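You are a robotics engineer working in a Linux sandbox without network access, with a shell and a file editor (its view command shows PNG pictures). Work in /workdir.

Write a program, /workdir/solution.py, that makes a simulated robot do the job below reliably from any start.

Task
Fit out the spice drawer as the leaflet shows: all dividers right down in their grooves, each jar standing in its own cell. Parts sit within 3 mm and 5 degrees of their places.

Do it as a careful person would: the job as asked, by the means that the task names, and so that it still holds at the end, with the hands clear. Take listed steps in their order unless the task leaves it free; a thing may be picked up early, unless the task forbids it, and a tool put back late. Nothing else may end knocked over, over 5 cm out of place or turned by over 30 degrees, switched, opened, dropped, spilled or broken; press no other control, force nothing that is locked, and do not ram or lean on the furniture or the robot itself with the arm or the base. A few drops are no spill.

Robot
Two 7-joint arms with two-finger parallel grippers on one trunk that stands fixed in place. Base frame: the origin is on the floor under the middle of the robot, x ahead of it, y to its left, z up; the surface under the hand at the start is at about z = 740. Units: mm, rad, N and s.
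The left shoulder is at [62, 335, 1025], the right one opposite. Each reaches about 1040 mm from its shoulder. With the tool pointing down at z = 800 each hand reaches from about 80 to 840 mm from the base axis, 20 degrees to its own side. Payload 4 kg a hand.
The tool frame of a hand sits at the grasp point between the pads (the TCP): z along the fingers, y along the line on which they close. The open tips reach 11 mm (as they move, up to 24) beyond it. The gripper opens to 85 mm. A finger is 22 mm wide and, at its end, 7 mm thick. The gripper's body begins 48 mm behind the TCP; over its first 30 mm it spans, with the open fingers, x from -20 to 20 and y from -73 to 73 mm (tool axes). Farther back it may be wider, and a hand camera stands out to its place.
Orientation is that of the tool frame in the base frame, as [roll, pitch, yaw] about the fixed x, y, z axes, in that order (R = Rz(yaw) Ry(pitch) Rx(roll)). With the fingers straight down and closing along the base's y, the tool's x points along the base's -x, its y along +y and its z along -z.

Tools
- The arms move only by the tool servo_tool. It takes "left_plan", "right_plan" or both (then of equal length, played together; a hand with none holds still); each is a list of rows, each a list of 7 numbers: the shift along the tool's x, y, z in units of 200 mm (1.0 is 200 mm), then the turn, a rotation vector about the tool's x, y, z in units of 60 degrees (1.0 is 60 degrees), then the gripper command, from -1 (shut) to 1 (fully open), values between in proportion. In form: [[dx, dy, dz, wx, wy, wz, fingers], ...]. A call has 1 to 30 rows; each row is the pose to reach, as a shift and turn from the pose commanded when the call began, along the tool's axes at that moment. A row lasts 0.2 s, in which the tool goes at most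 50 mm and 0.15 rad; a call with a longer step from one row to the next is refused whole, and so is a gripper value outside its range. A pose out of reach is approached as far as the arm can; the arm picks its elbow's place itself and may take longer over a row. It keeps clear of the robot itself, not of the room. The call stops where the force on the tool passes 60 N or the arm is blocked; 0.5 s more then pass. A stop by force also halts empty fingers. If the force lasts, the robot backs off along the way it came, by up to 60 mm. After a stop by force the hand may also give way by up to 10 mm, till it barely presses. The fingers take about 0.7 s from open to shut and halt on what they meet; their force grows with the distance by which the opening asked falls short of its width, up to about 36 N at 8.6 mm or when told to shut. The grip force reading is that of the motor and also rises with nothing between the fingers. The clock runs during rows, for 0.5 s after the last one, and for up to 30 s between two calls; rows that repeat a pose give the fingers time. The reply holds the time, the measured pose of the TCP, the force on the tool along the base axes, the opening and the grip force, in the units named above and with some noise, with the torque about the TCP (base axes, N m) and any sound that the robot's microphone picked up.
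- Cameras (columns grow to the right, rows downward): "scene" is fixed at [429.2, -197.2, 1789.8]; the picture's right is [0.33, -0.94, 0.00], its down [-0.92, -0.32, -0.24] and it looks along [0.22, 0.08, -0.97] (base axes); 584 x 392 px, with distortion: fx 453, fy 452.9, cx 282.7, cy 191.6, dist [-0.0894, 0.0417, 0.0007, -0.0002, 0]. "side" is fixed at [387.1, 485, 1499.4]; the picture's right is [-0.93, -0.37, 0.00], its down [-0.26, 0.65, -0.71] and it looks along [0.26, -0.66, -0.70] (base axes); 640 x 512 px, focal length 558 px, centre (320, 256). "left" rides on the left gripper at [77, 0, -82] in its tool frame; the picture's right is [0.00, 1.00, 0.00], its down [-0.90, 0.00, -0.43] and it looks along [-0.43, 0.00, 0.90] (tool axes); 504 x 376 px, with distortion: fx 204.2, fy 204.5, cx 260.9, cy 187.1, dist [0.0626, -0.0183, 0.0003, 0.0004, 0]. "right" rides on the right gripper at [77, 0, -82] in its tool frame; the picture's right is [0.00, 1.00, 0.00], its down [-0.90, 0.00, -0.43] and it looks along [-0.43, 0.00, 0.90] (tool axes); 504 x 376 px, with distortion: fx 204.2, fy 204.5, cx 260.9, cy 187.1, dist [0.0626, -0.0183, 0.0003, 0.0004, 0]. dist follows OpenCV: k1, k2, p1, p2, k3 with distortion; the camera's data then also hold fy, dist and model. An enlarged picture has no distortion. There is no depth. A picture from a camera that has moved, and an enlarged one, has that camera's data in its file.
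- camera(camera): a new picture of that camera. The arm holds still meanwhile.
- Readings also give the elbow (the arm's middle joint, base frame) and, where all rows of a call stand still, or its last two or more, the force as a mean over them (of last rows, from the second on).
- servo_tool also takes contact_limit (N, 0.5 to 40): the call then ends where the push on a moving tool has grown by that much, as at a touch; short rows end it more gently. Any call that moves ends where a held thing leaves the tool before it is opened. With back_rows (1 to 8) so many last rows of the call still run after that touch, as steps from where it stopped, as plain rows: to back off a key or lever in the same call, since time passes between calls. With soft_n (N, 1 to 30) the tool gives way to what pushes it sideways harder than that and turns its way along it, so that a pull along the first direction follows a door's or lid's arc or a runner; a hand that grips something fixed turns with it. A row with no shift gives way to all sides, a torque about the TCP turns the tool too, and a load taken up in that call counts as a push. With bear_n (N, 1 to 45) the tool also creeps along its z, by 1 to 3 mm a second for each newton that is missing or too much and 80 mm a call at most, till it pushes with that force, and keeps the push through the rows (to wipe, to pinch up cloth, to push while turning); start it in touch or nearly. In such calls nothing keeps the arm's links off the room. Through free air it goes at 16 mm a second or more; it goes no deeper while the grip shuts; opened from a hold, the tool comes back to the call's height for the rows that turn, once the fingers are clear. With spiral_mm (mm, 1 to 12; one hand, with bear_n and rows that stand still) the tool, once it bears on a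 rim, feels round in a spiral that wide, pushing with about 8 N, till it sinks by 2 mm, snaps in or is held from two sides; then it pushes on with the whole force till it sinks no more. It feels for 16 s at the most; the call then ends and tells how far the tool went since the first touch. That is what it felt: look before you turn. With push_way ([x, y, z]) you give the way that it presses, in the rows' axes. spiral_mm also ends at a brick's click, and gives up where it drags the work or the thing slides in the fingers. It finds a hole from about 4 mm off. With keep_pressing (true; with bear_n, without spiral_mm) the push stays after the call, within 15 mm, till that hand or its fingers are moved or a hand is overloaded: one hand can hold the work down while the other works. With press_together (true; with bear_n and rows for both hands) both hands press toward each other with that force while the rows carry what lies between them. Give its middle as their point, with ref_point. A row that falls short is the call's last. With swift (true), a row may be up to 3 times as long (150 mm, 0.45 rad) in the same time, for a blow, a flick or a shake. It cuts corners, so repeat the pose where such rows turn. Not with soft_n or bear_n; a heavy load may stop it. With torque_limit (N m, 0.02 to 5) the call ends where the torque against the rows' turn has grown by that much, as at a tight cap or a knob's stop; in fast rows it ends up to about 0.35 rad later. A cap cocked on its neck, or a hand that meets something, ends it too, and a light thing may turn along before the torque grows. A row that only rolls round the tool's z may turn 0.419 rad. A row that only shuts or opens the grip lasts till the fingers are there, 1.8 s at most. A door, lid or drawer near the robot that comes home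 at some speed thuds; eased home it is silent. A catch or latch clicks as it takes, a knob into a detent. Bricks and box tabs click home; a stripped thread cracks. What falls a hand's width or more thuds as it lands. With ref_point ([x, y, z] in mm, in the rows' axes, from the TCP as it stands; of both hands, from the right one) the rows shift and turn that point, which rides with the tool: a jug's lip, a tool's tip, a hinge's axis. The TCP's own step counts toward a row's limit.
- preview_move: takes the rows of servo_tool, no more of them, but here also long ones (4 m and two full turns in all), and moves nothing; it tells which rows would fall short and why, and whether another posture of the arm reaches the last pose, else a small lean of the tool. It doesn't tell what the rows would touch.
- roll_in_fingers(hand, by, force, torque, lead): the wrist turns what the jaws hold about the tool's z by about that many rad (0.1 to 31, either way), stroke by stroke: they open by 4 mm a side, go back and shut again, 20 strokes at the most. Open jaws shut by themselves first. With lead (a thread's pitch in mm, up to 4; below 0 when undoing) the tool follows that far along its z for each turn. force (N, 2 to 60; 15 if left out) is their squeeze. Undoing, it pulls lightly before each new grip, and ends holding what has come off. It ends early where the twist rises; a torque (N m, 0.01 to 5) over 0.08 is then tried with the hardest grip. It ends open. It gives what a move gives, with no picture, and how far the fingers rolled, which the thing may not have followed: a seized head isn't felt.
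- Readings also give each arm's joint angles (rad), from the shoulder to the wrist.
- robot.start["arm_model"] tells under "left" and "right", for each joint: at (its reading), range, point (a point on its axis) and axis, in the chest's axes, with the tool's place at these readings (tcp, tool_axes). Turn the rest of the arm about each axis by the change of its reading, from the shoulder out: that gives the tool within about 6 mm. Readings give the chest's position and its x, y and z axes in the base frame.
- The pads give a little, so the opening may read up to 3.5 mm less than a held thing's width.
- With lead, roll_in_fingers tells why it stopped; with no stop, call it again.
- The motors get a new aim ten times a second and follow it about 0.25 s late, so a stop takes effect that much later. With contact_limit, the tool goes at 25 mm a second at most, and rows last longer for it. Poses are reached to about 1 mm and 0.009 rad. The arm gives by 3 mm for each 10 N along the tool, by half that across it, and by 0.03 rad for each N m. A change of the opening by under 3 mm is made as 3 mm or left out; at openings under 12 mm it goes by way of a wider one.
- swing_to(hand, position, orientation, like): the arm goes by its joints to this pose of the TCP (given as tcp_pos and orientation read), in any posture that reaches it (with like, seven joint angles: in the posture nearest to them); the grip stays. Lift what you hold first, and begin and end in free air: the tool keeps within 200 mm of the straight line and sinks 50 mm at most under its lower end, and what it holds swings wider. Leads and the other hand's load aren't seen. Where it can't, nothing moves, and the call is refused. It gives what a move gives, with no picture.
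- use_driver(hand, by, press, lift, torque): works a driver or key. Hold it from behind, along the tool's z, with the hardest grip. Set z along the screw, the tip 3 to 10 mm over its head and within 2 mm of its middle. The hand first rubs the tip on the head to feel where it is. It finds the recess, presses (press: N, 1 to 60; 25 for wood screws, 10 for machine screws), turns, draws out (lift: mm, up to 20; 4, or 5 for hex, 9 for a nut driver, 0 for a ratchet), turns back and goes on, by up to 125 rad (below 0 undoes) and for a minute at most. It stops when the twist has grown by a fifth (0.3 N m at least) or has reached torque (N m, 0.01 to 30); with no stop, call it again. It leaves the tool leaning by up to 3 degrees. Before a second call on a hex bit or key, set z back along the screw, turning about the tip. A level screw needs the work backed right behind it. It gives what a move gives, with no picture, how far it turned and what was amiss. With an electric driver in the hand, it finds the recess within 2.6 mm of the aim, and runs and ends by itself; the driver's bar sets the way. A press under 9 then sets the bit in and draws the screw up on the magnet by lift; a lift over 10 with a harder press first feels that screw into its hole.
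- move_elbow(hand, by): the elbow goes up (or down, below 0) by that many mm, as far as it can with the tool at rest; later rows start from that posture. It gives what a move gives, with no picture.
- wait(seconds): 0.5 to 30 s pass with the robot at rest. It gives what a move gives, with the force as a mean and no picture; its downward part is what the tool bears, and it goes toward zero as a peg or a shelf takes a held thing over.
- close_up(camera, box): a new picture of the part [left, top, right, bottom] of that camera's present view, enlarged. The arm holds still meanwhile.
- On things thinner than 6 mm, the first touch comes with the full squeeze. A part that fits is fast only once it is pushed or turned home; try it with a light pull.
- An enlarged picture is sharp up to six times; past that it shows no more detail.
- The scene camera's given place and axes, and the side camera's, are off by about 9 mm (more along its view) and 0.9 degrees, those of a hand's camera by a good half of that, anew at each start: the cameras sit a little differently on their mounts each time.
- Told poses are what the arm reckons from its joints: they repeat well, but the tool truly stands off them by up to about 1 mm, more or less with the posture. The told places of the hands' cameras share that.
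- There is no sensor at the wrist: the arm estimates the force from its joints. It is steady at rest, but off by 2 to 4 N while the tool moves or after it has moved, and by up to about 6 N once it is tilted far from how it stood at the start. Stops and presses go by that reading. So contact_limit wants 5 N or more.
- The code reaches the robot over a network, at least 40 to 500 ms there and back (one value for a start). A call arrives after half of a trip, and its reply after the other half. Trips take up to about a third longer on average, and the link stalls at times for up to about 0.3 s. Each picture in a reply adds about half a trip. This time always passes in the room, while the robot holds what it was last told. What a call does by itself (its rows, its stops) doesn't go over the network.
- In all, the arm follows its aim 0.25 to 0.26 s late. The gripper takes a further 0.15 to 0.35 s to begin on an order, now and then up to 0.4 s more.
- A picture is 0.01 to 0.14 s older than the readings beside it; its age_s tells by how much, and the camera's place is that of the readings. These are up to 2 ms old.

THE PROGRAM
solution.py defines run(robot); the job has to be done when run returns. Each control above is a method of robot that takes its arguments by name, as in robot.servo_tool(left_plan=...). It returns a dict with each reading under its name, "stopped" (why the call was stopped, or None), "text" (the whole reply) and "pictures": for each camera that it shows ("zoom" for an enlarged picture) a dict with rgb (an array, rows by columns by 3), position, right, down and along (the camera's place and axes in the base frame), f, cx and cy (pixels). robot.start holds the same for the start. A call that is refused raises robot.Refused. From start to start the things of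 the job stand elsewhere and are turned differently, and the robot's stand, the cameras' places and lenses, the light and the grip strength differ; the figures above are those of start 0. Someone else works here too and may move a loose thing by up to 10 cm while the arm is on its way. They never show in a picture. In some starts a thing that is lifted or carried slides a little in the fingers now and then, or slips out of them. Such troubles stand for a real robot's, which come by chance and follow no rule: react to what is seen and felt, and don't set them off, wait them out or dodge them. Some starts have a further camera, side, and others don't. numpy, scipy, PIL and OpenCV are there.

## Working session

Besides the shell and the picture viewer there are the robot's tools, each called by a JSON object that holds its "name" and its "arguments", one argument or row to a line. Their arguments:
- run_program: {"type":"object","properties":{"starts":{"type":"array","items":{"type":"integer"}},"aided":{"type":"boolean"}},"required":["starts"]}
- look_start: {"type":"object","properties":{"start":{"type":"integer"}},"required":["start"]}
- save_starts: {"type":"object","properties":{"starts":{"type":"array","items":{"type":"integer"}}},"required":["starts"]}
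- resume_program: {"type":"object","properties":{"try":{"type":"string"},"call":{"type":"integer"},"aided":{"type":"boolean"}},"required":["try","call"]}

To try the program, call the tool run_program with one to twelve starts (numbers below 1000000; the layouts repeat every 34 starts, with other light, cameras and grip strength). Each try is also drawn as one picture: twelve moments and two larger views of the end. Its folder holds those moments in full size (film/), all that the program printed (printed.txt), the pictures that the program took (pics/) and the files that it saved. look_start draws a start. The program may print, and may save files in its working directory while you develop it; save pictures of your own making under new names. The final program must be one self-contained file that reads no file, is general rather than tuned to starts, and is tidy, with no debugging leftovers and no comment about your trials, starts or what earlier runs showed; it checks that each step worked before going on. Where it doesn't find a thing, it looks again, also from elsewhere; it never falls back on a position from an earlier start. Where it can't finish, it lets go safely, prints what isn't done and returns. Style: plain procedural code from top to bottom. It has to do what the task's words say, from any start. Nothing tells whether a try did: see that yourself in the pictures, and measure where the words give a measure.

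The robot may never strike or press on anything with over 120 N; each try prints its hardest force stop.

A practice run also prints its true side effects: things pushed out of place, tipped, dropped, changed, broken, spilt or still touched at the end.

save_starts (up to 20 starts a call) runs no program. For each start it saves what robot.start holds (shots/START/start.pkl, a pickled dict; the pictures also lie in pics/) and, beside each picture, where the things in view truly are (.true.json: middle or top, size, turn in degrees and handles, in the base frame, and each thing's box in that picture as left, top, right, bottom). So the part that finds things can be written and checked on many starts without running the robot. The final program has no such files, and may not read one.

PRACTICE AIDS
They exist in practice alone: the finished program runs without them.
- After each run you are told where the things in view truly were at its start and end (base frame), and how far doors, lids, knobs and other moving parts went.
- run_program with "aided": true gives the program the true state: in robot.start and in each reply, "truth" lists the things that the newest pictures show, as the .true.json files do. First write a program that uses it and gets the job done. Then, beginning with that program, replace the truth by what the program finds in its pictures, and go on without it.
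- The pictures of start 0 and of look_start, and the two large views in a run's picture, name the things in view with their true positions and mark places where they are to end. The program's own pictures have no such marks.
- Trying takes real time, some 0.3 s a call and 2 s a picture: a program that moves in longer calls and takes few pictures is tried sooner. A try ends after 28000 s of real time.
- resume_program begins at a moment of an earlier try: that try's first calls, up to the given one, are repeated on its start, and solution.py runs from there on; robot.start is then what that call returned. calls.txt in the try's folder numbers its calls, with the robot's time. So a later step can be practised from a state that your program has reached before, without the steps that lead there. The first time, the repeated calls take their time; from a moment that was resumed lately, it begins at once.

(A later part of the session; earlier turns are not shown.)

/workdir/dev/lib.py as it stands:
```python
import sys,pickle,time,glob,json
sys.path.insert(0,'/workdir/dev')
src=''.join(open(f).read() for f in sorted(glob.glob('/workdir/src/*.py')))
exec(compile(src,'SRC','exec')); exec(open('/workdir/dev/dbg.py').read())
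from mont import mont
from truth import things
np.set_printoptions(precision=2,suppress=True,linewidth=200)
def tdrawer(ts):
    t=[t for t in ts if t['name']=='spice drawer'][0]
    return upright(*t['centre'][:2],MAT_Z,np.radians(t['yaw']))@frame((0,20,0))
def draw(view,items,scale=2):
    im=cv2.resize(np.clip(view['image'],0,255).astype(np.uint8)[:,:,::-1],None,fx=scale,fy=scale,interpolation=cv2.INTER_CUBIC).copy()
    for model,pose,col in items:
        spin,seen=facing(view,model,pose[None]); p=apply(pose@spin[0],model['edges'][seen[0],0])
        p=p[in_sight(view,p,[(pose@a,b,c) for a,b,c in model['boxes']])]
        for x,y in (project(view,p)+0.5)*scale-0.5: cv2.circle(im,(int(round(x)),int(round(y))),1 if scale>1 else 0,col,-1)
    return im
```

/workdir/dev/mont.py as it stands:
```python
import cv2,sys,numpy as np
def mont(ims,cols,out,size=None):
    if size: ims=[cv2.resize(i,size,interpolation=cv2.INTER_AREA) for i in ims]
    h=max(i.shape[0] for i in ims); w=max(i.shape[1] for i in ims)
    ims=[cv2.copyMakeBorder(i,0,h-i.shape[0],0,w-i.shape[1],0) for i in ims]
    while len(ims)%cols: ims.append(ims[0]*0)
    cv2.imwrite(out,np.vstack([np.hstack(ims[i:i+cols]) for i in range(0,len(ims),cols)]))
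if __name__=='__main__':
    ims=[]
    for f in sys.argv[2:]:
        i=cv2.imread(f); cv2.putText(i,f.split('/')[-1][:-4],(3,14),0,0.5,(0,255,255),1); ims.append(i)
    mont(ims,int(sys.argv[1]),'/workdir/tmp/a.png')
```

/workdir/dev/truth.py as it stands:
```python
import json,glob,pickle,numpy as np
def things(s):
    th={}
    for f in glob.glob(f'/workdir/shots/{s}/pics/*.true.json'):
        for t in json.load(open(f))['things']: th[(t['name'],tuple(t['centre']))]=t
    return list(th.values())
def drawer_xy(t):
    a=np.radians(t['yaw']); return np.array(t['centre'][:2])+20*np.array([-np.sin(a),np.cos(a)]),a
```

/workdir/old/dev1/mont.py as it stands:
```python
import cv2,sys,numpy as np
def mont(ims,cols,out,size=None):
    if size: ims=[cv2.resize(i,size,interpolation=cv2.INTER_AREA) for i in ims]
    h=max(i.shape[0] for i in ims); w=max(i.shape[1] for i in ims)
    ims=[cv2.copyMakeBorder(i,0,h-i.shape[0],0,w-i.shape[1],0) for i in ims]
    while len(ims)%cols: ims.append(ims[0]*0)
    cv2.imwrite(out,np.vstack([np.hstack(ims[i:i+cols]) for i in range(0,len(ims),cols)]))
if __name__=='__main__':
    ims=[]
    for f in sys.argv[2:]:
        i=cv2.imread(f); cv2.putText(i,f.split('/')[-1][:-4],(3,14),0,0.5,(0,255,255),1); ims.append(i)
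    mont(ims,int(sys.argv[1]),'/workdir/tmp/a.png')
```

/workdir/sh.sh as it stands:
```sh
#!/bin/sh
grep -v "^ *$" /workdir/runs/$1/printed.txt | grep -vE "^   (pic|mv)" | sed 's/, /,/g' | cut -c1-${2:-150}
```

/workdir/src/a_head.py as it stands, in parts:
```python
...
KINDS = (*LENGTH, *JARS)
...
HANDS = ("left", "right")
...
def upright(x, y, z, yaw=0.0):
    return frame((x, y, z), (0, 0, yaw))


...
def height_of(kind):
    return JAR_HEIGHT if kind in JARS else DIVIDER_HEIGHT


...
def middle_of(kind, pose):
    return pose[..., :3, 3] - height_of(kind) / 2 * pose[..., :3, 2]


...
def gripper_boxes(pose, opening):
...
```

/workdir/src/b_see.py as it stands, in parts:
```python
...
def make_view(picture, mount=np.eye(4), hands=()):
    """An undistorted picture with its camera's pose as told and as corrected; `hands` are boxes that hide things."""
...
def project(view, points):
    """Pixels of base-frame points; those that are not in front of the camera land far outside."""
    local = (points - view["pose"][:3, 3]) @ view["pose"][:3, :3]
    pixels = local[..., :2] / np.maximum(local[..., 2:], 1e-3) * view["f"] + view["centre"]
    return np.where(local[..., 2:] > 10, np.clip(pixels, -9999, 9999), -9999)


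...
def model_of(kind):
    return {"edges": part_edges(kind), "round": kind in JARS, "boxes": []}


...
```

```bash
cd /workdir && for s in 3 4 6 7 8 11 12 13 15 16 17 18; do echo "=== $s"; ./sh.sh 012_start$s 190 | grep -B4 -E "TROUBLE" ; ./sh.sh 012_start$s | grep -E "!INHAND" | head -5; done
```

```text
=== 3
  drawer 0.97 vs last  vs true [-25.5,-12.6,-3.3,-0.2,0.6,0.4]
TROUBLE 23.8 calib the left hand did not get through its move (the arm fell short)
=== 4
    by parsley [691.1,180.2,843.0,0.2,0.2,-85.0] 0.81 true [0.5,0.9,1.0] tilt 0
== long left cost 30.4 tips [6.0,0.0,-24.0] lean 25
  close long [735.4,72.7,809.5,-0.0,0.3,2.9] 0.91 true [0.7,0.2,0.5] tilt 0
    by parsley [692.1,178.6,843.3,0.3,-0.3,-83.0] 0.84 true [-1.4,-0.2,0.7] tilt 0
TROUBLE 129.3 pick long the part has moved
=== 6
  drawer 0.65 vs last [2.1,9.4,0.1,0.2,2.4,-0.0] vs true [3.9,-6.3,-2.4,3.7,-0.3,-179.7]
  drawer 0.9 vs last [6.2,-4.5,-6.8,0.3,-0.4,-180.0] vs true [-5.4,-1.6,-9.2,0.3,0.2,0.3]
  drawer 0.67 vs last [6.2,-3.7,-4.6,-1.6,0.9,0.5] vs true [1.1,-5.5,-7.1,-1.6,0.9,0.8]
mount left [-28.84,-172.18,35.33,-32.29,25.01,66.49] [693.74,-2.72,755.02,19.73,36.91,-152.88] 83.85
TROUBLE 47.3 calib the views of the left camera do not agree
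=== 7
  drawer 0.93 vs last [0.5,0.8,-0.1,0.0,0.1,-0.5] vs true [0.7,0.2,0.4,0.0,0.1,-0.5]
  close long [691.8,106.5,808.7,0.0,0.2,-1.1] 0.83 true [-0.7,0.5,1.3] tilt 0
== long right cost 40.94 tips [4.0,0.0,-24.0] lean 20
  close long [681.6,106.8,810.3,0.0,0.2,-1.0] 0.86 true [9.5,0.4,-0.2] tilt 0
TROUBLE 105.7 pick long the part has moved
=== 8
  close long [682.3,235.8,810.6,-0.0,0.3,0.8] 0.88 true [1.8,0.2,-0.6] tilt 0
    by mustard [720.8,302.8,840.5,-0.7,0.4,-95.8] 0.74 true [0.7,0.7,3.5] tilt 0
    by parsley [649.4,289.1,841.7,0.4,0.1,-99.6] 0.58 true [0.2,0.5,2.3] tilt 0
    by pepper [559.1,306.4,844.0,0.0,0.0,-74.3] 0.0 true [8.8,7.8,0.0] tilt 0
TROUBLE 197.9 pick long the part has moved
   !INHAND long divider [-3.7,3.2,2.2] tilt 0
   !INHAND long divider [-3.7,3.2,3.2] tilt 0
   !INHAND long divider [-3.7,3.2,3.2] tilt 0
   !INHAND long divider [1.3,2.9,1.9] tilt 0
   !INHAND long divider [0.4,2.4,2.8] tilt 0
=== 11
  pressed 1.72
  drawer 0.97 vs last [0.7,0.1,0.2,0.1,-0.1,0.0] vs true [1.7,1.0,-1.3,0.1,-0.1,-0.3]
  drawer 0.91 vs last [0.0,-1.9,2.1,0.1,0.3,0.2] vs true [1.6,-1.0,0.8,0.1,0.3,-0.1]
  misfit parsley [-1.04,2.33,-5.48,-0.01,0.02,-0.0] 0.91 ['parsley',None]
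TROUBLE 556.4 after parsley the parsley part does not sit in its place
   !INHAND chili jar [-4.4,-1.6,0.3] tilt 0
   !INHAND chili jar [-4.0,-1.3,0.4] tilt 1
   !INHAND chili jar [-4.3,-0.3,0.4] tilt 1
   !INHAND chili jar [-4.0,-1.3,-0.6] tilt 1
   !INHAND chili jar [-1.3,-1.8,3.3] tilt 0
=== 12
    by mustard [762.4,262.4,841.5,-0.0,-0.1,165.9] 0.83 true [1.3,0.8,2.5] tilt 0
== long left cost 42.37 tips [-47.0,0.0,-24.0] lean 30
  close long [721.1,164.4,808.0,-0.0,0.3,4.1] 0.9 true [8.0,-0.0,2.0] tilt 0
    by mustard [763.2,263.3,840.3,-0.0,-0.1,165.1] 0.8 true [1.8,1.9,3.7] tilt 0
TROUBLE 125.0 pick long the part has moved
=== 13
  pressed 1.51
  drawer 0.98 vs last [-0.1,0.1,-1.0,-0.0,-0.1,-0.1] vs true [-0.4,-0.4,-2.3,-0.0,-0.1,-0.5]
  drawer 0.87 vs last [-0.9,0.9,2.0,0.0,0.2,0.1] vs true [-1.3,0.5,-0.3,0.0,0.2,-0.4]
  misfit chili [-0.37,3.71,-5.17,-0.16,0.04,-0.0] 0.71 [None,'chili']
TROUBLE 430.3 after chili the chili part does not sit in its place
   !INHAND chili jar [-4.7,-0.7,0.7] tilt 2
   !INHAND chili jar [-4.7,-0.7,0.7] tilt 2
   !INHAND chili jar [-4.7,-0.7,0.7] tilt 2
=== 15
  close long [692.8,94.0,810.1,-0.0,0.2,0.8] 0.88 true [-0.7,-1.0,-0.1] tilt 0
== long right cost 40.96 tips [4.0,0.0,-24.0] lean 20
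  close long [692.6,93.8,810.0,-0.0,0.3,0.8] 0.97 true [-0.5,-0.8,-0.1] tilt 0
   !INHAND long divider [-0.4,-0.5,-18.4] tilt 1
TROUBLE 137.6 held long the right hand did not get through its move (stopped in row 4 (right hand): the held thing left the tool; the commanded pose is now the measured one)
   !INHAND long divider [-0.4,-0.5,-18.4] tilt 1
=== 16
== long left cost 37.73 tips [-48.0,0.0,-24.0] lean 25
  close long [704.1,82.7,810.1,-0.0,-0.1,1.3] 0.91 true [-0.1,0.3,-0.1] tilt 0
    by mustard [740.7,194.3,840.9,-0.1,0.0,-98.3] 0.78 true [1.3,-0.5,3.1] tilt 0
    by parsley [663.4,191.4,841.9,-0.3,-0.5,-84.5] 0.74 true [0.0,0.5,2.1] tilt 0
TROUBLE 162.5 pick long the part has moved
=== 17
  close long [671.9,206.5,809.5,-0.0,0.2,3.0] 0.98 true [0.2,1.5,0.5] tilt 0
    by chili [783.1,279.7,840.7,0.1,0.1,-106.9] 0.75 true [0.1,-1.1,3.3] tilt 0
    by mustard [692.7,289.2,840.9,0.5,-0.2,31.3] 0.88 true [0.8,-1.2,3.1] tilt 0
    by parsley [614.5,249.1,843.9,0.7,-0.1,-171.9] 0.0 true [-12.1,0.8,0.0] tilt 0
TROUBLE 215.7 pick long the part has moved
=== 18
    by parsley [683.9,320.0,844.5,-0.3,-0.8,74.4] 0.76 true [-0.8,2.3,-0.5] tilt 0
== mustard left cost 34.27 tips [3.0,0.0,-13.0] lean 25
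  close mustard [766.5,337.1,844.0,0.2,0.0,-95.5] 0.46 true [0.9,-6.5,0.0] tilt 0
    by parsley [673.7,319.4,843.7,-0.3,-0.7,73.2] 0.79 true [2.6,-7.3,0.2] tilt 0
TROUBLE 421.3 pick mustard a part is not where it was
   !INHAND chili jar [-3.4,-1.0,-0.1] tilt 0
   !INHAND chili jar [-1.1,-2.8,-1.9] tilt 1
   !INHAND chili jar [-1.1,-2.8,-1.9] tilt 1
   !INHAND chili jar [-1.1,-2.8,-1.9] tilt 1
   !INHAND chili jar [-2.5,-3.0,-1.4] tilt 1
```

```bash
cd /workdir && cat > dev/lastpics.py <<'E'
import sys,pickle,cv2,numpy as np
sys.path.insert(0,'/workdir/dev'); from mont import mont
ims=[]
for a in sys.argv[2:]:
    run,*idx=a.split(':'); L=pickle.load(open(f'/workdir/runs/{run}/log.pkl','rb'))
    for i in idx:
        e=L[int(i)]; im=e['pic']['rgb'][:,:,::-1].copy(); cv2.putText(im,f"{run} {int(i)%len(L)} {e['tag']}",(3,14),0,0.5,(0,255,255),1); ims.append(im)
mont(ims,int(sys.argv[1]),'/workdir/tmp/a.png')
E
python3 dev/lastpics.py 4 012_start4:-2 012_start7:-2 012_start8:-2 012_start12:-2 012_start16:-2 012_start17:-2 012_start18:-2 012_start11:-3:-2 012_start13:-3:-2 012_start6:0:1:2:3:4; ./sh.sh 012_start6; cat runs/012_start3/printed.txt | cut -c1-250
```

```text
  drawer 0.86 vs last  vs true [-17.0,0.5,-5.5,0.1,0.7,-0.7]
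  drawer 0.92 vs last [19.1,-3.3,-7.6,-0.3,0.1,1.1] vs true [2.9,-3.1,-10.1,-0.3,0.1,0.4]
  drawer 0.74 vs last [3.0,5.1,-5.9,-0.1,0.8,180.0] vs true [6.1,2.4,-8.4,0.1,-0.8,-179.7]
  drawer 0.65 vs last [2.1,9.4,0.1,0.2,2.4,-0.0] vs true [3.9,-6.3,-2.4,3.7,-0.3,-179.7]
  drawer 0.9 vs last [6.2,-4.5,-6.8,0.3,-0.4,-180.0] vs true [-5.4,-1.6,-9.2,0.3,0.2,0.3]
  drawer 0.67 vs last [6.2,-3.7,-4.6,-1.6,0.9,0.5] vs true [1.1,-5.5,-7.1,-1.6,0.9,0.8]
mount left [-28.84,-172.18,35.33,-32.29,25.01,66.49] [693.74,-2.72,755.02,19.73,36.91,-152.88] 83.85
TROUBLE 47.3 calib the views of the left camera do not agree
[]
   mv l 6.2 [394.5, 529.8, 1067.4] hlc [-32, 4, 0] err [-0.6, -0.2, 0.5] [3, 0, -2] F [-1.7, -0.3, -0.5] w 85.2   
   mv l 8.8 [399.8, 620.5, 1050.4] hlc [17, 6, 0] err [-0.2, 0.5, 0.4] [-4, 0, 2] F [-1.6, -1.9, 0.6] w 85.2   
   mv r 15.2 [405.5, -566.6, 1057.3] hlc [3, 5, 0] err [0.3, -0.3, 0.9] [2, -6, -1] F [-0.2, -0.6, -0.4] w 85.2   
   mv r 16.6 [400.5, -620.0, 1050.9] hlc [-17, 6, 0] err [0.5, 0.0, 0.9] [4, 0, -3] F [-0.5, 0.1, -0.2] w 85.2   
   pic 0 scene find
  drawer 0.97 vs last  vs true [-25.5, -12.6, -3.3, -0.2, 0.6, 0.4]
   mv l 23.8 [634.1, 47.5, 981.0] hlc [1, 24, 0] err [-11.2, 27.7, 2.8] [6, -15, -11] F [-1.4, -0.7, -0.4] w 85.2   {'left hand out of reach, approached as far as the arm can': 'row 21 (row 21: joint 1 at its end (1 is at the shoulder); short by 30.0
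TROUBLE 23.8 calib the left hand did not get through its move (the arm fell short)
   mv l 24.6 [634.1, 47.6, 991.3] hlc [1, 24, 0] err [0.0, 0.1, -49.7] [1, 0, 0] F [-2.2, -1.1, -1.3] w 85.2   {'left hand out of reach, approached as far as the arm can': 'row 1 (row 1: joint 1 at its end (1 is at the shoulder); short by 20.0 mm and
   mv l 29.7 [398.7, 620.6, 1048.3] hlc [17, 6, 0] err [-1.3, 0.6, -1.7] [-5, -2, 0] F [-1.3, -0.8, 0.0] w 85.2   
   mv r 30.8 [400.0, -619.5, 1110.9] hlc [-17, 6, 0] err [0.0, 0.5, 0.9] [2, 1, -5] F [0.9, 0.2, -0.3] w 85.2   
   mv r 32.2 [400.3, -620.0, 1050.7] hlc [-17, 6, 0] err [0.3, 0.0, 0.7] [-2, 1, 2] F [-0.9, -0.5, -1.2] w 85.2   
   pic 1 scene drop
[]
                                                                                                                                                                                                                                                          
```

View /workdir/tmp/a.png

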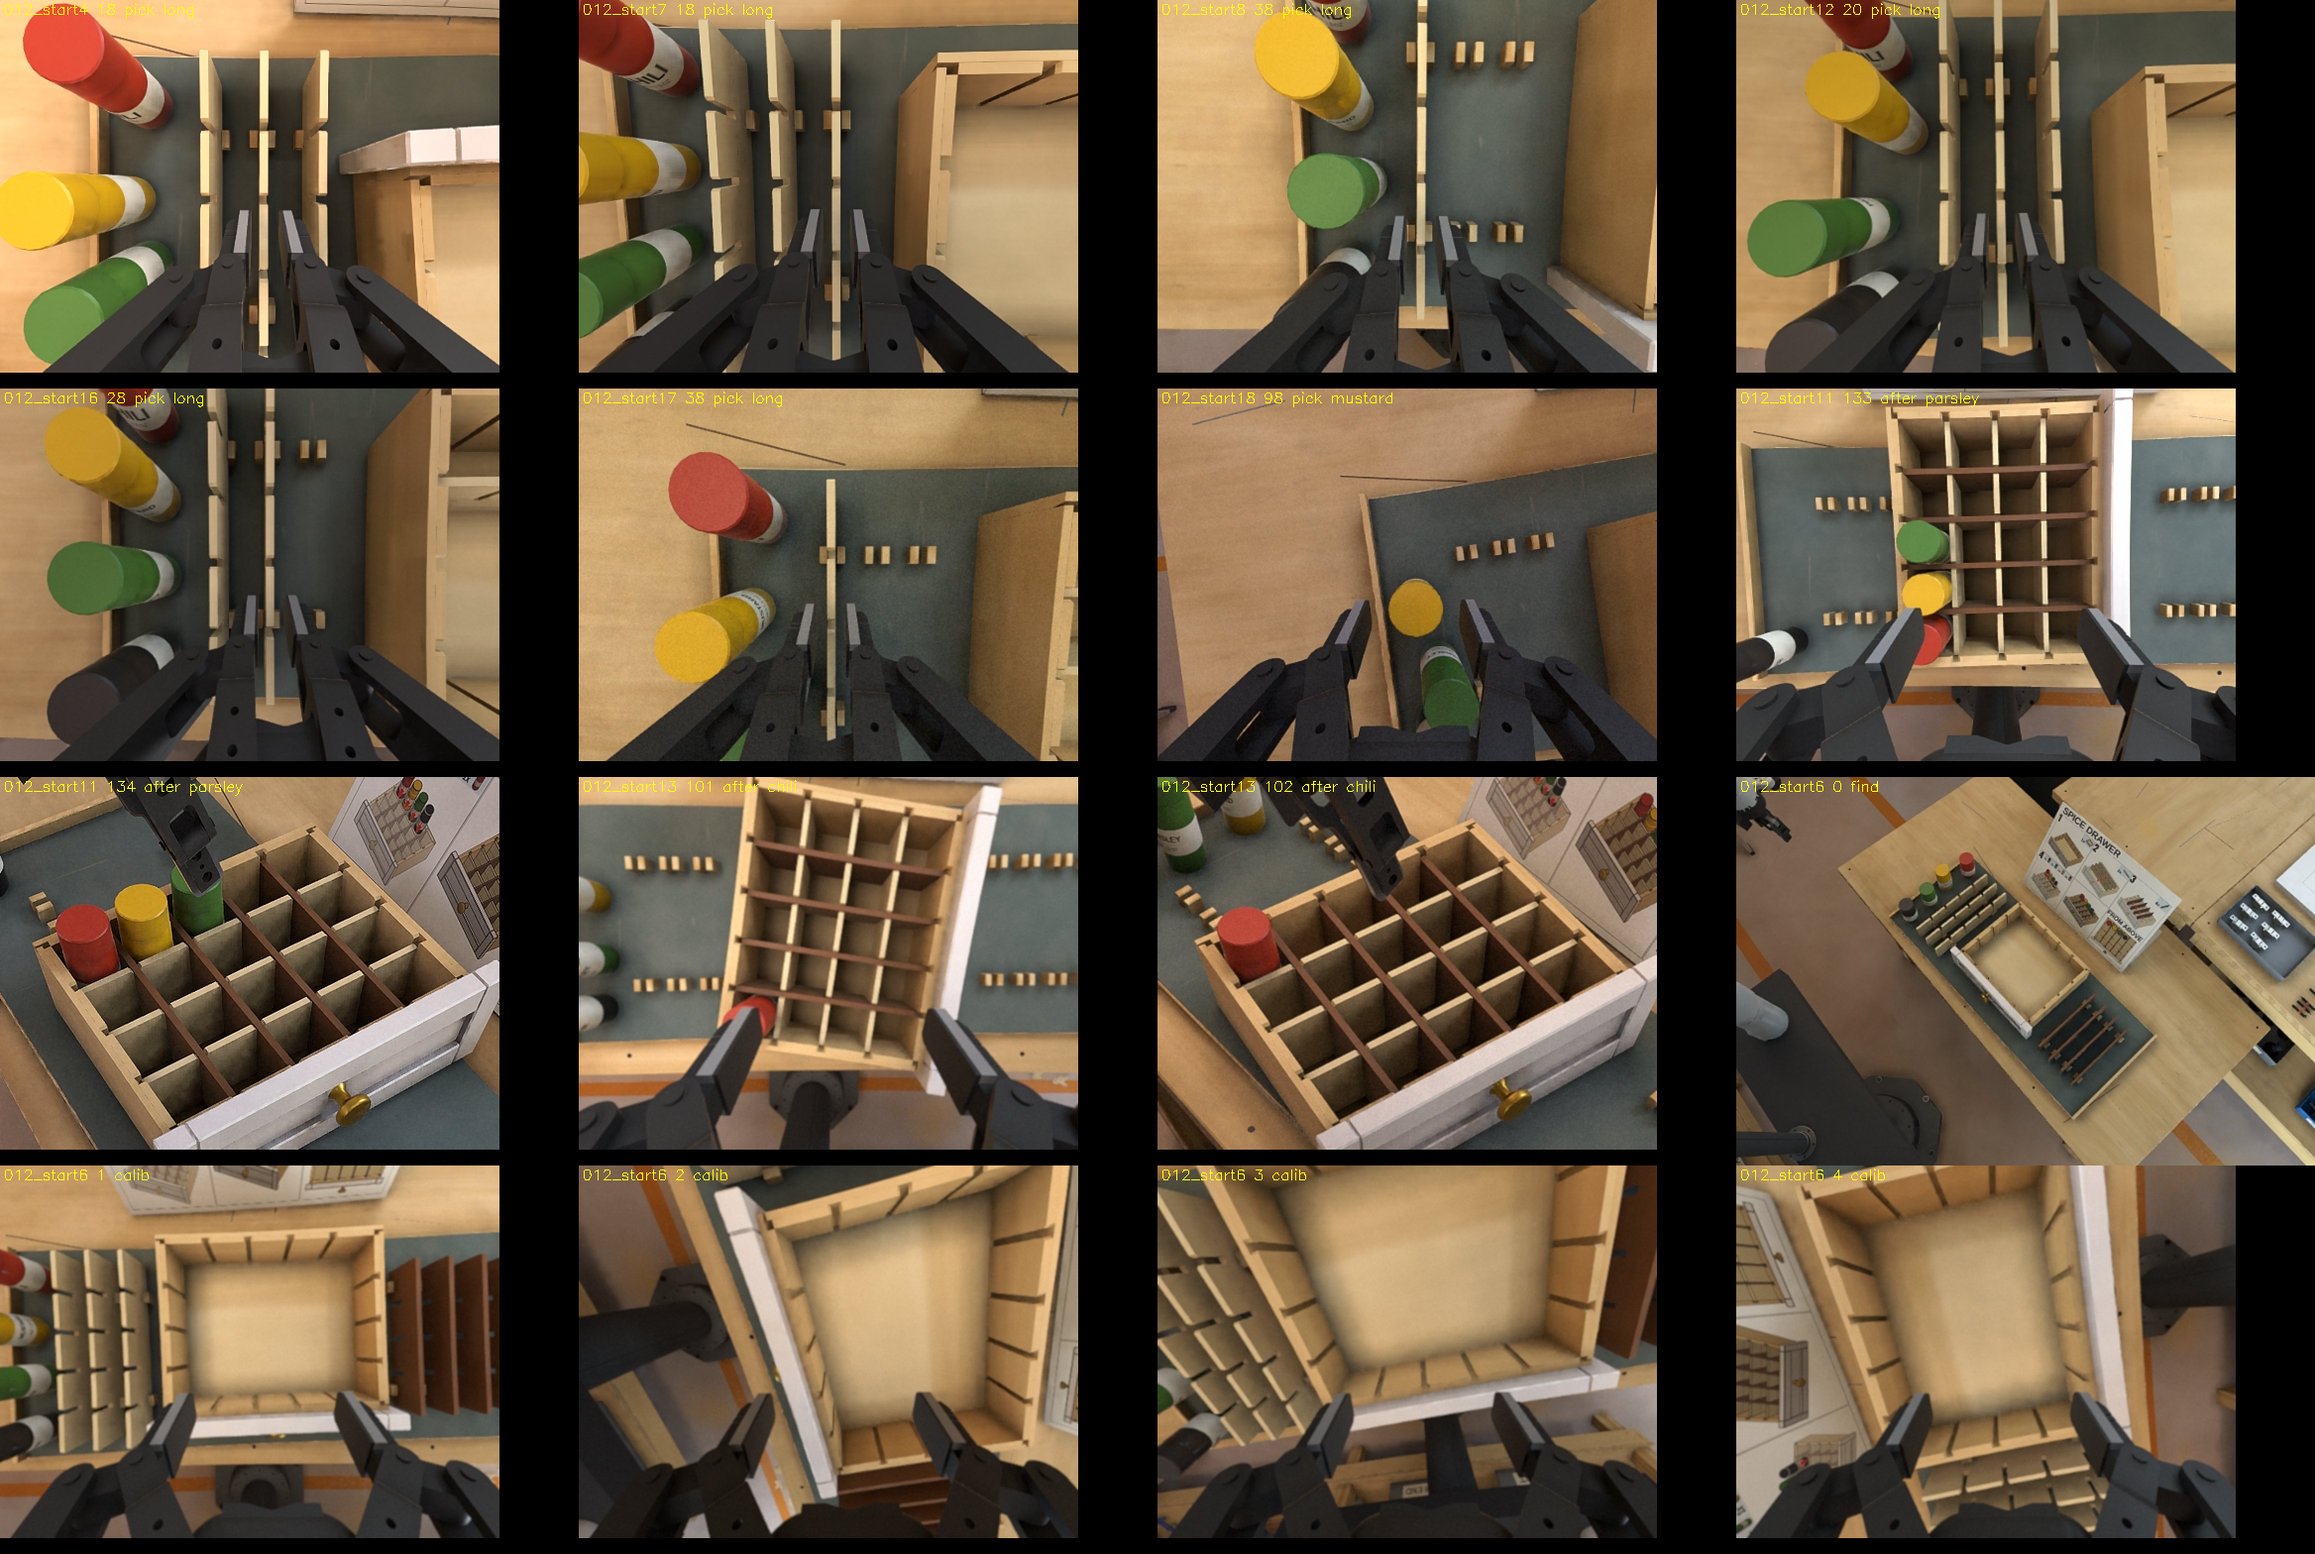

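```bash
cd /workdir && cat >> dev/lib.py <<'E'
def load(run): return pickle.load(open(f'/workdir/runs/{run}/log.pkl','rb'))
def view_of(e):
    hands=[p for h in HANDS for p in gripper_boxes(e['tool'][h],e['width'][h])]
    return make_view(e['pic'],e['mount'],hands)
def tparts(ts):
    return [(t['name'].split()[0],upright(*t['centre'][:2],t['centre'][2]+height_of(t['name'].split()[0])/2,np.radians(t['yaw']))) for t in ts if t['name'].split()[0] in KINDS and t['tilt']<2]
def crop(view,im,pt,r,scale):
    x,y=((project(view,pt)+0.5)*scale).astype(int); im=np.pad(im,((r,r),(r,r),(0,0))); x=np.clip(x,0,im.shape[1]-2*r); y=np.clip(y,0,im.shape[0]-2*r)
    return im[y:y+2*r,x:x+2*r]
E
cat > dev/t_jar.py <<'E'
from lib import *
ims=[]
for run,i,k in [('012_start4',-2,'parsley'),('012_start7',-2,'chili'),('012_start12',-2,'parsley'),('012_start17',-2,'chili'),('012_start11',-2,'mustard'),('011_start14',100,'chili'),('011_start14',99,'chili'),('011_start14',99,'parsley')]:
    e=load(run)[i]; v=view_of(e); p=[q for n,q in tparts(e['truth']) if n==k][0]
    im=draw(v,[(model_of(k),p,(255,0,255))],4); ims.append(crop(v,im,middle_of(k,p),300,4))
mont(ims,4,'/workdir/tmp/a.png')
E
cd dev; python3 t_jar.py; python3 - <<'E'
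import pickle,numpy as np
np.set_printoptions(precision=2,suppress=True,linewidth=200)
for s in range(0,34):
    d=pickle.load(open(f'/workdir/shots/{s}/start.pkl','rb'))
    if s==0:
        for h in ('left','right'): print([ (np.round(j['range'],2).tolist()) for j in d['arm_model'][h]['joints']] if 'joints' in d['arm_model'][h] else d['arm_model'][h])
    print(s,d['left_joint angles'],d['right_joint angles'],d['left_tcp_pos'],d['left_elbow'])
E
grep -n "joint 1" /workdir/runs/012_start3/*.txt | cut -c1-600
```

```text
{'at': [0.29391, 0.36966, -0.36181, 1.35612, 0.12898, 1.43763, 2.49058], 'range': [[-3.05433, 3.05433], [-2.19911, 2.19911], [-3.05433, 3.05433], [0.03491, 2.53073], [-3.05433, 3.05433], [-2.04204, 2.04204], [-3.05433, 3.05433]], 'point': [[60.0, 330.0, -128.4], [61.6, 335.1, 0.0], [136.1, 319.2, 196.2], [205.1, 292.1, 393.2], [365.8, 161.9, 366.6], [449.3, 98.2, 352.7], [449.4, 97.9, 185.2]], 'axis': [[0.0, 0.0, -1.0], [0.2897, 0.9571, 0.0], [0.3457, -0.1046, 0.9325], [0.5869, 0.7995, -0.1279], [0.789, -0.6002, -0.1314], [0.6054, 0.7959, -0.0003], [0.0009, -0.0011, -1.0]], 'slides': [False, False, False, False, False, False, False], 'tcp': [449.5, 97.7, 43.2], 'tool_axes': [[-1.0, -0.0008, -0.0009], [-0.0008, 1.0, -0.0011], [0.0009, -0.0011, -1.0]]}
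{'at': [-0.72065, 0.56077, -1.19503, 1.5303, 0.52447, 1.40586, 2.6337], 'range': [[-3.05433, 3.05433], [-2.19911, 2.19911], [-3.05433, 3.05433], [0.03491, 2.53073], [-3.05433, 3.05433], [-2.04204, 2.04204], [-3.05433, 3.05433]], 'point': [[60.0, -330.0, -128.4], [56.5, -334.0, 0.0], [136.3, -412.6, 178.2], [218.1, -481.4, 359.5], [395.8, -376.4, 329.1], [487.1, -325.5, 312.1], [487.5, -325.0, 144.6]], 'axis': [[0.0, 0.0, 1.0], [0.6598, 0.7514, 0.0], [-0.3996, 0.3509, -0.8469], [-0.3498, 0.7956, 0.4947], [-0.8628, -0.4793, 0.1608], [-0.4855, 0.8742, 0.0005], [-0.0028, -0.0022, 1.0]], 'slides': [False, False, False, False, False, False, False], 'tcp': [487.9, -324.7, 2.6], 'tool_axes': [[-1.0, 0.001, -0.0028], [0.0009, 1.0, 0.0022], [0.0028, 0.0022, -1.0]]}
0 [0.293, 0.37, -0.361, 1.356, 0.129, 1.438, 2.491] [-0.721, 0.56, -1.196, 1.531, 0.524, 1.405, 2.634] [449.6, 97.9, 1068.1] [205.1, 291.9, 1418.1]
1 [-0.002, 0.215, -0.492, 1.422, 0.099, 1.529, 2.658] [-0.648, 0.607, -1.417, 1.44, 0.599, 1.59, 2.419] [421.0, 184.0, 1114.6] [146.1, 336.1, 1437.0]
2 [-0.028, 0.349, -0.37, 1.391, 0.126, 1.424, 2.801] [-0.623, 0.349, -1.325, 1.466, 0.339, 1.585, 2.459] [492.4, 229.5, 1066.5] [202.0, 339.9, 1421.0]
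3 [2.094, -0.463, 1.318, 1.621, 0.447, 1.635, 2.365] [0.375, 0.38, -0.298, 1.185, 0.11, 1.592, 2.491] [380.2, 259.9, 1117.6] [160.1, 483.0, 1404.0]
4 [0.218, 0.356, -0.461, 1.274, 0.155, 1.546, 2.485] [-0.723, 0.565, -1.206, 1.524, 0.532, 1.417, 2.628] [447.0, 107.8, 1103.7] [201.9, 304.9, 1420.1]
5 [-0.211, 0.293, -0.49, 1.443, 0.134, 1.436, 2.862] [-0.047, 0.298, -0.679, 1.356, 0.187, 1.55, 2.527] [473.2, 267.7, 1078.4] [175.0, 360.9, 1428.1]
6 [-0.017, 0.169, -0.44, 1.457, 0.072, 1.529, 2.721] [-0.33, 0.522, -0.977, 1.393, 0.429, 1.45, 2.506] [412.8, 202.4, 1118.0] [127.9, 337.2, 1440.0]
7 [-0.14, 0.426, -0.607, 1.421, 0.244, 1.37, 2.669] [-0.26, 0.291, -0.864, 1.513, 0.222, 1.435, 2.529] [499.8, 214.1, 1039.1] [228.0, 360.0, 1410.1]
8 [-0.442, 0.363, -1.141, 1.532, 0.33, 1.466, 2.438] [-0.305, 0.302, -0.956, 1.4, 0.244, 1.564, 2.51] [417.2, 191.3, 1078.1] [186.0, 400.0, 1420.0]
9 [0.155, 0.346, -0.501, 1.393, 0.166, 1.443, 2.489] [-0.22, 0.496, -0.81, 1.393, 0.358, 1.403, 2.553] [443.7, 120.0, 1073.7] [199.0, 314.1, 1422.1]
10 [-0.079, 0.258, -0.623, 1.501, 0.152, 1.431, 2.59] [-0.08, 0.326, -0.74, 1.431, 0.22, 1.468, 2.487] [425.0, 175.8, 1080.4] [163.0, 345.1, 1433.0]
11 [-0.592, 0.428, -1.087, 1.473, 0.38, 1.468, 2.644] [0.033, 0.367, -0.656, 1.447, 0.223, 1.403, 2.449] [467.8, 277.5, 1070.5] [196.0, 432.1, 1410.0]
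12 [-0.559, 0.089, 0.213, 1.653, -0.019, 1.401, -2.367] [-0.188, 0.524, -0.841, 1.333, 0.384, 1.45, 2.513] [316.2, 567.3, 1081.2] [89.9, 355.0, 1443.9]
13 [0.269, 0.356, -0.405, 1.192, 0.138, 1.62, 2.498] [-0.726, 0.541, -1.344, 1.539, 0.529, 1.482, 2.51] [447.8, 103.2, 1126.3] [201.0, 297.2, 1420.0]
14 [-0.586, 0.084, 0.133, 1.599, -0.01, 1.461, -2.423] [-0.944, 0.084, -0.129, 1.609, 0.01, 1.449, -2.327] [326.5, 555.4, 1099.8] [86.9, 353.9, 1443.9]
15 [-0.522, 0.099, 0.215, 1.716, -0.021, 1.33, -2.402] [-0.501, 0.525, -1.166, 1.408, 0.48, 1.513, 2.503] [324.6, 557.1, 1058.6] [95.0, 355.8, 1443.1]
16 [0.082, 0.279, -0.504, 1.319, 0.133, 1.576, 2.573] [-0.599, 0.393, -1.379, 1.435, 0.386, 1.623, 2.398] [434.1, 151.5, 1123.4] [172.9, 327.0, 1429.7]
17 [-0.3, 0.463, -0.824, 1.466, 0.34, 1.361, 2.601] [-0.215, 0.469, -0.782, 1.363, 0.326, 1.44, 2.588] [493.8, 227.2, 1030.9] [232.9, 391.0, 1403.8]
18 [-0.293, 0.497, -0.873, 1.443, 0.382, 1.377, 2.548] [-0.646, 0.082, 0.052, 1.625, -0.005, 1.433, -2.442] [498.8, 216.1, 1029.2] [245.9, 394.1, 1396.9]
19 [-0.588, 0.393, -1.363, 1.447, 0.384, 1.606, 2.398] [-0.094, 0.319, -0.747, 1.433, 0.216, 1.473, 2.494] [410.5, 207.1, 1120.2] [182.8, 424.9, 1415.9]
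20 [0.23, 0.354, -0.454, 1.196, 0.154, 1.625, 2.491] [-0.749, 0.3, -1.361, 1.511, 0.295, 1.564, 2.539] [447.1, 107.8, 1128.7] [201.1, 302.9, 1419.9]
21 [-0.302, 0.396, -0.7, 1.548, 0.264, 1.29, 2.709] [-0.253, 0.319, -0.915, 1.45, 0.251, 1.494, 2.485] [482.6, 251.2, 1020.2] [209.0, 384.1, 1415.1]
22 [-0.106, 0.468, -0.642, 1.372, 0.278, 1.393, 2.609] [-0.726, 0.578, -1.346, 1.606, 0.569, 1.419, 2.466] [507.6, 193.2, 1038.8] [243.9, 356.1, 1402.0]
23 [0.047, 0.223, -0.426, 1.552, 0.093, 1.386, 2.662] [-0.138, 0.311, -0.778, 1.442, 0.216, 1.478, 2.506] [421.7, 182.4, 1068.9] [151.0, 332.1, 1436.0]
24 [0.093, 0.319, -0.564, 1.283, 0.171, 1.585, 2.51] [0.003, 0.298, -0.614, 1.382, 0.171, 1.515, 2.534] [439.8, 134.1, 1122.2] [188.9, 324.2, 1425.1]
25 [-0.571, 0.482, -1.433, 1.529, 0.478, 1.546, 2.281] [-0.7, 0.372, -1.433, 1.461, 0.37, 1.621, 2.438] [413.9, 199.8, 1085.6] [213.9, 441.0, 1400.8]
26 [-0.808, 0.099, -0.01, 1.695, 0.002, 1.347, -2.344] [-0.663, 0.089, 0.077, 1.644, -0.007, 1.41, -2.402] [304.2, 579.0, 1064.4] [84.8, 363.9, 1443.0]
27 [-0.356, 0.386, -0.778, 1.475, 0.272, 1.393, 2.709] [0.009, 0.305, -0.625, 1.358, 0.178, 1.532, 2.524] [480.3, 254.4, 1052.8] [202.1, 390.1, 1416.0]
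28 [-0.368, 0.525, -0.895, 1.391, 0.408, 1.415, 2.62] [-0.028, 0.361, -0.721, 1.456, 0.239, 1.412, 2.445] [517.1, 251.2, 1035.8] [250.2, 411.8, 1391.1]
29 [-0.604, 0.468, -1.45, 1.517, 0.464, 1.566, 2.306] [-0.466, 0.555, -1.154, 1.438, 0.506, 1.471, 2.464] [411.5, 206.4, 1095.2] [204.8, 443.1, 1403.0]
30 [0.248, 0.342, -0.403, 1.237, 0.133, 1.59, 2.513] [-0.574, 0.37, -1.269, 1.569, 0.354, 1.464, 2.428] [446.0, 111.7, 1119.2] [196.0, 302.0, 1422.0]
31 [-0.262, 0.407, -0.682, 1.513, 0.262, 1.316, 2.693] [-0.175, 0.531, -0.799, 1.393, 0.379, 1.375, 2.512] [487.3, 241.3, 1025.6] [215.0, 379.0, 1413.0]
32 [0.11, 0.264, -0.438, 1.379, 0.11, 1.525, 2.601] [-0.183, 0.321, -0.855, 1.401, 0.241, 1.527, 2.485] [432.2, 156.7, 1108.3] [167.1, 324.0, 1432.1]
33 [-0.014, 0.497, -0.59, 1.316, 0.272, 1.407, 2.578] [-0.401, 0.475, -0.934, 1.501, 0.387, 1.36, 2.578] [516.8, 167.8, 1037.3] [258.0, 338.9, 1395.9]
/workdir/runs/012_start3/printed.txt:7:   mv l 23.8 [634.1, 47.5, 981.0] hlc [1, 24, 0] err [-11.2, 27.7, 2.8] [6, -15, -11] F [-1.4, -0.7, -0.4] w 85.2   {'left hand out of reach, approached as far as the arm can': 'row 21 (row 21: joint 1 at its end (1 is at the shoulder); short by 30.0 mm and 0.017 rad)'}
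/workdir/runs/012_start3/printed.txt:9:   mv l 24.6 [634.1, 47.6, 991.3] hlc [1, 24, 0] err [0.0, 0.1, -49.7] [1, 0, 0] F [-2.2, -1.1, -1.3] w 85.2   {'left hand out of reach, approached as far as the arm can': 'row 1 (row 1: joint 1 at its end (1 is at the shoulder); short by 20.0 mm and 0.0 rad)'}
```

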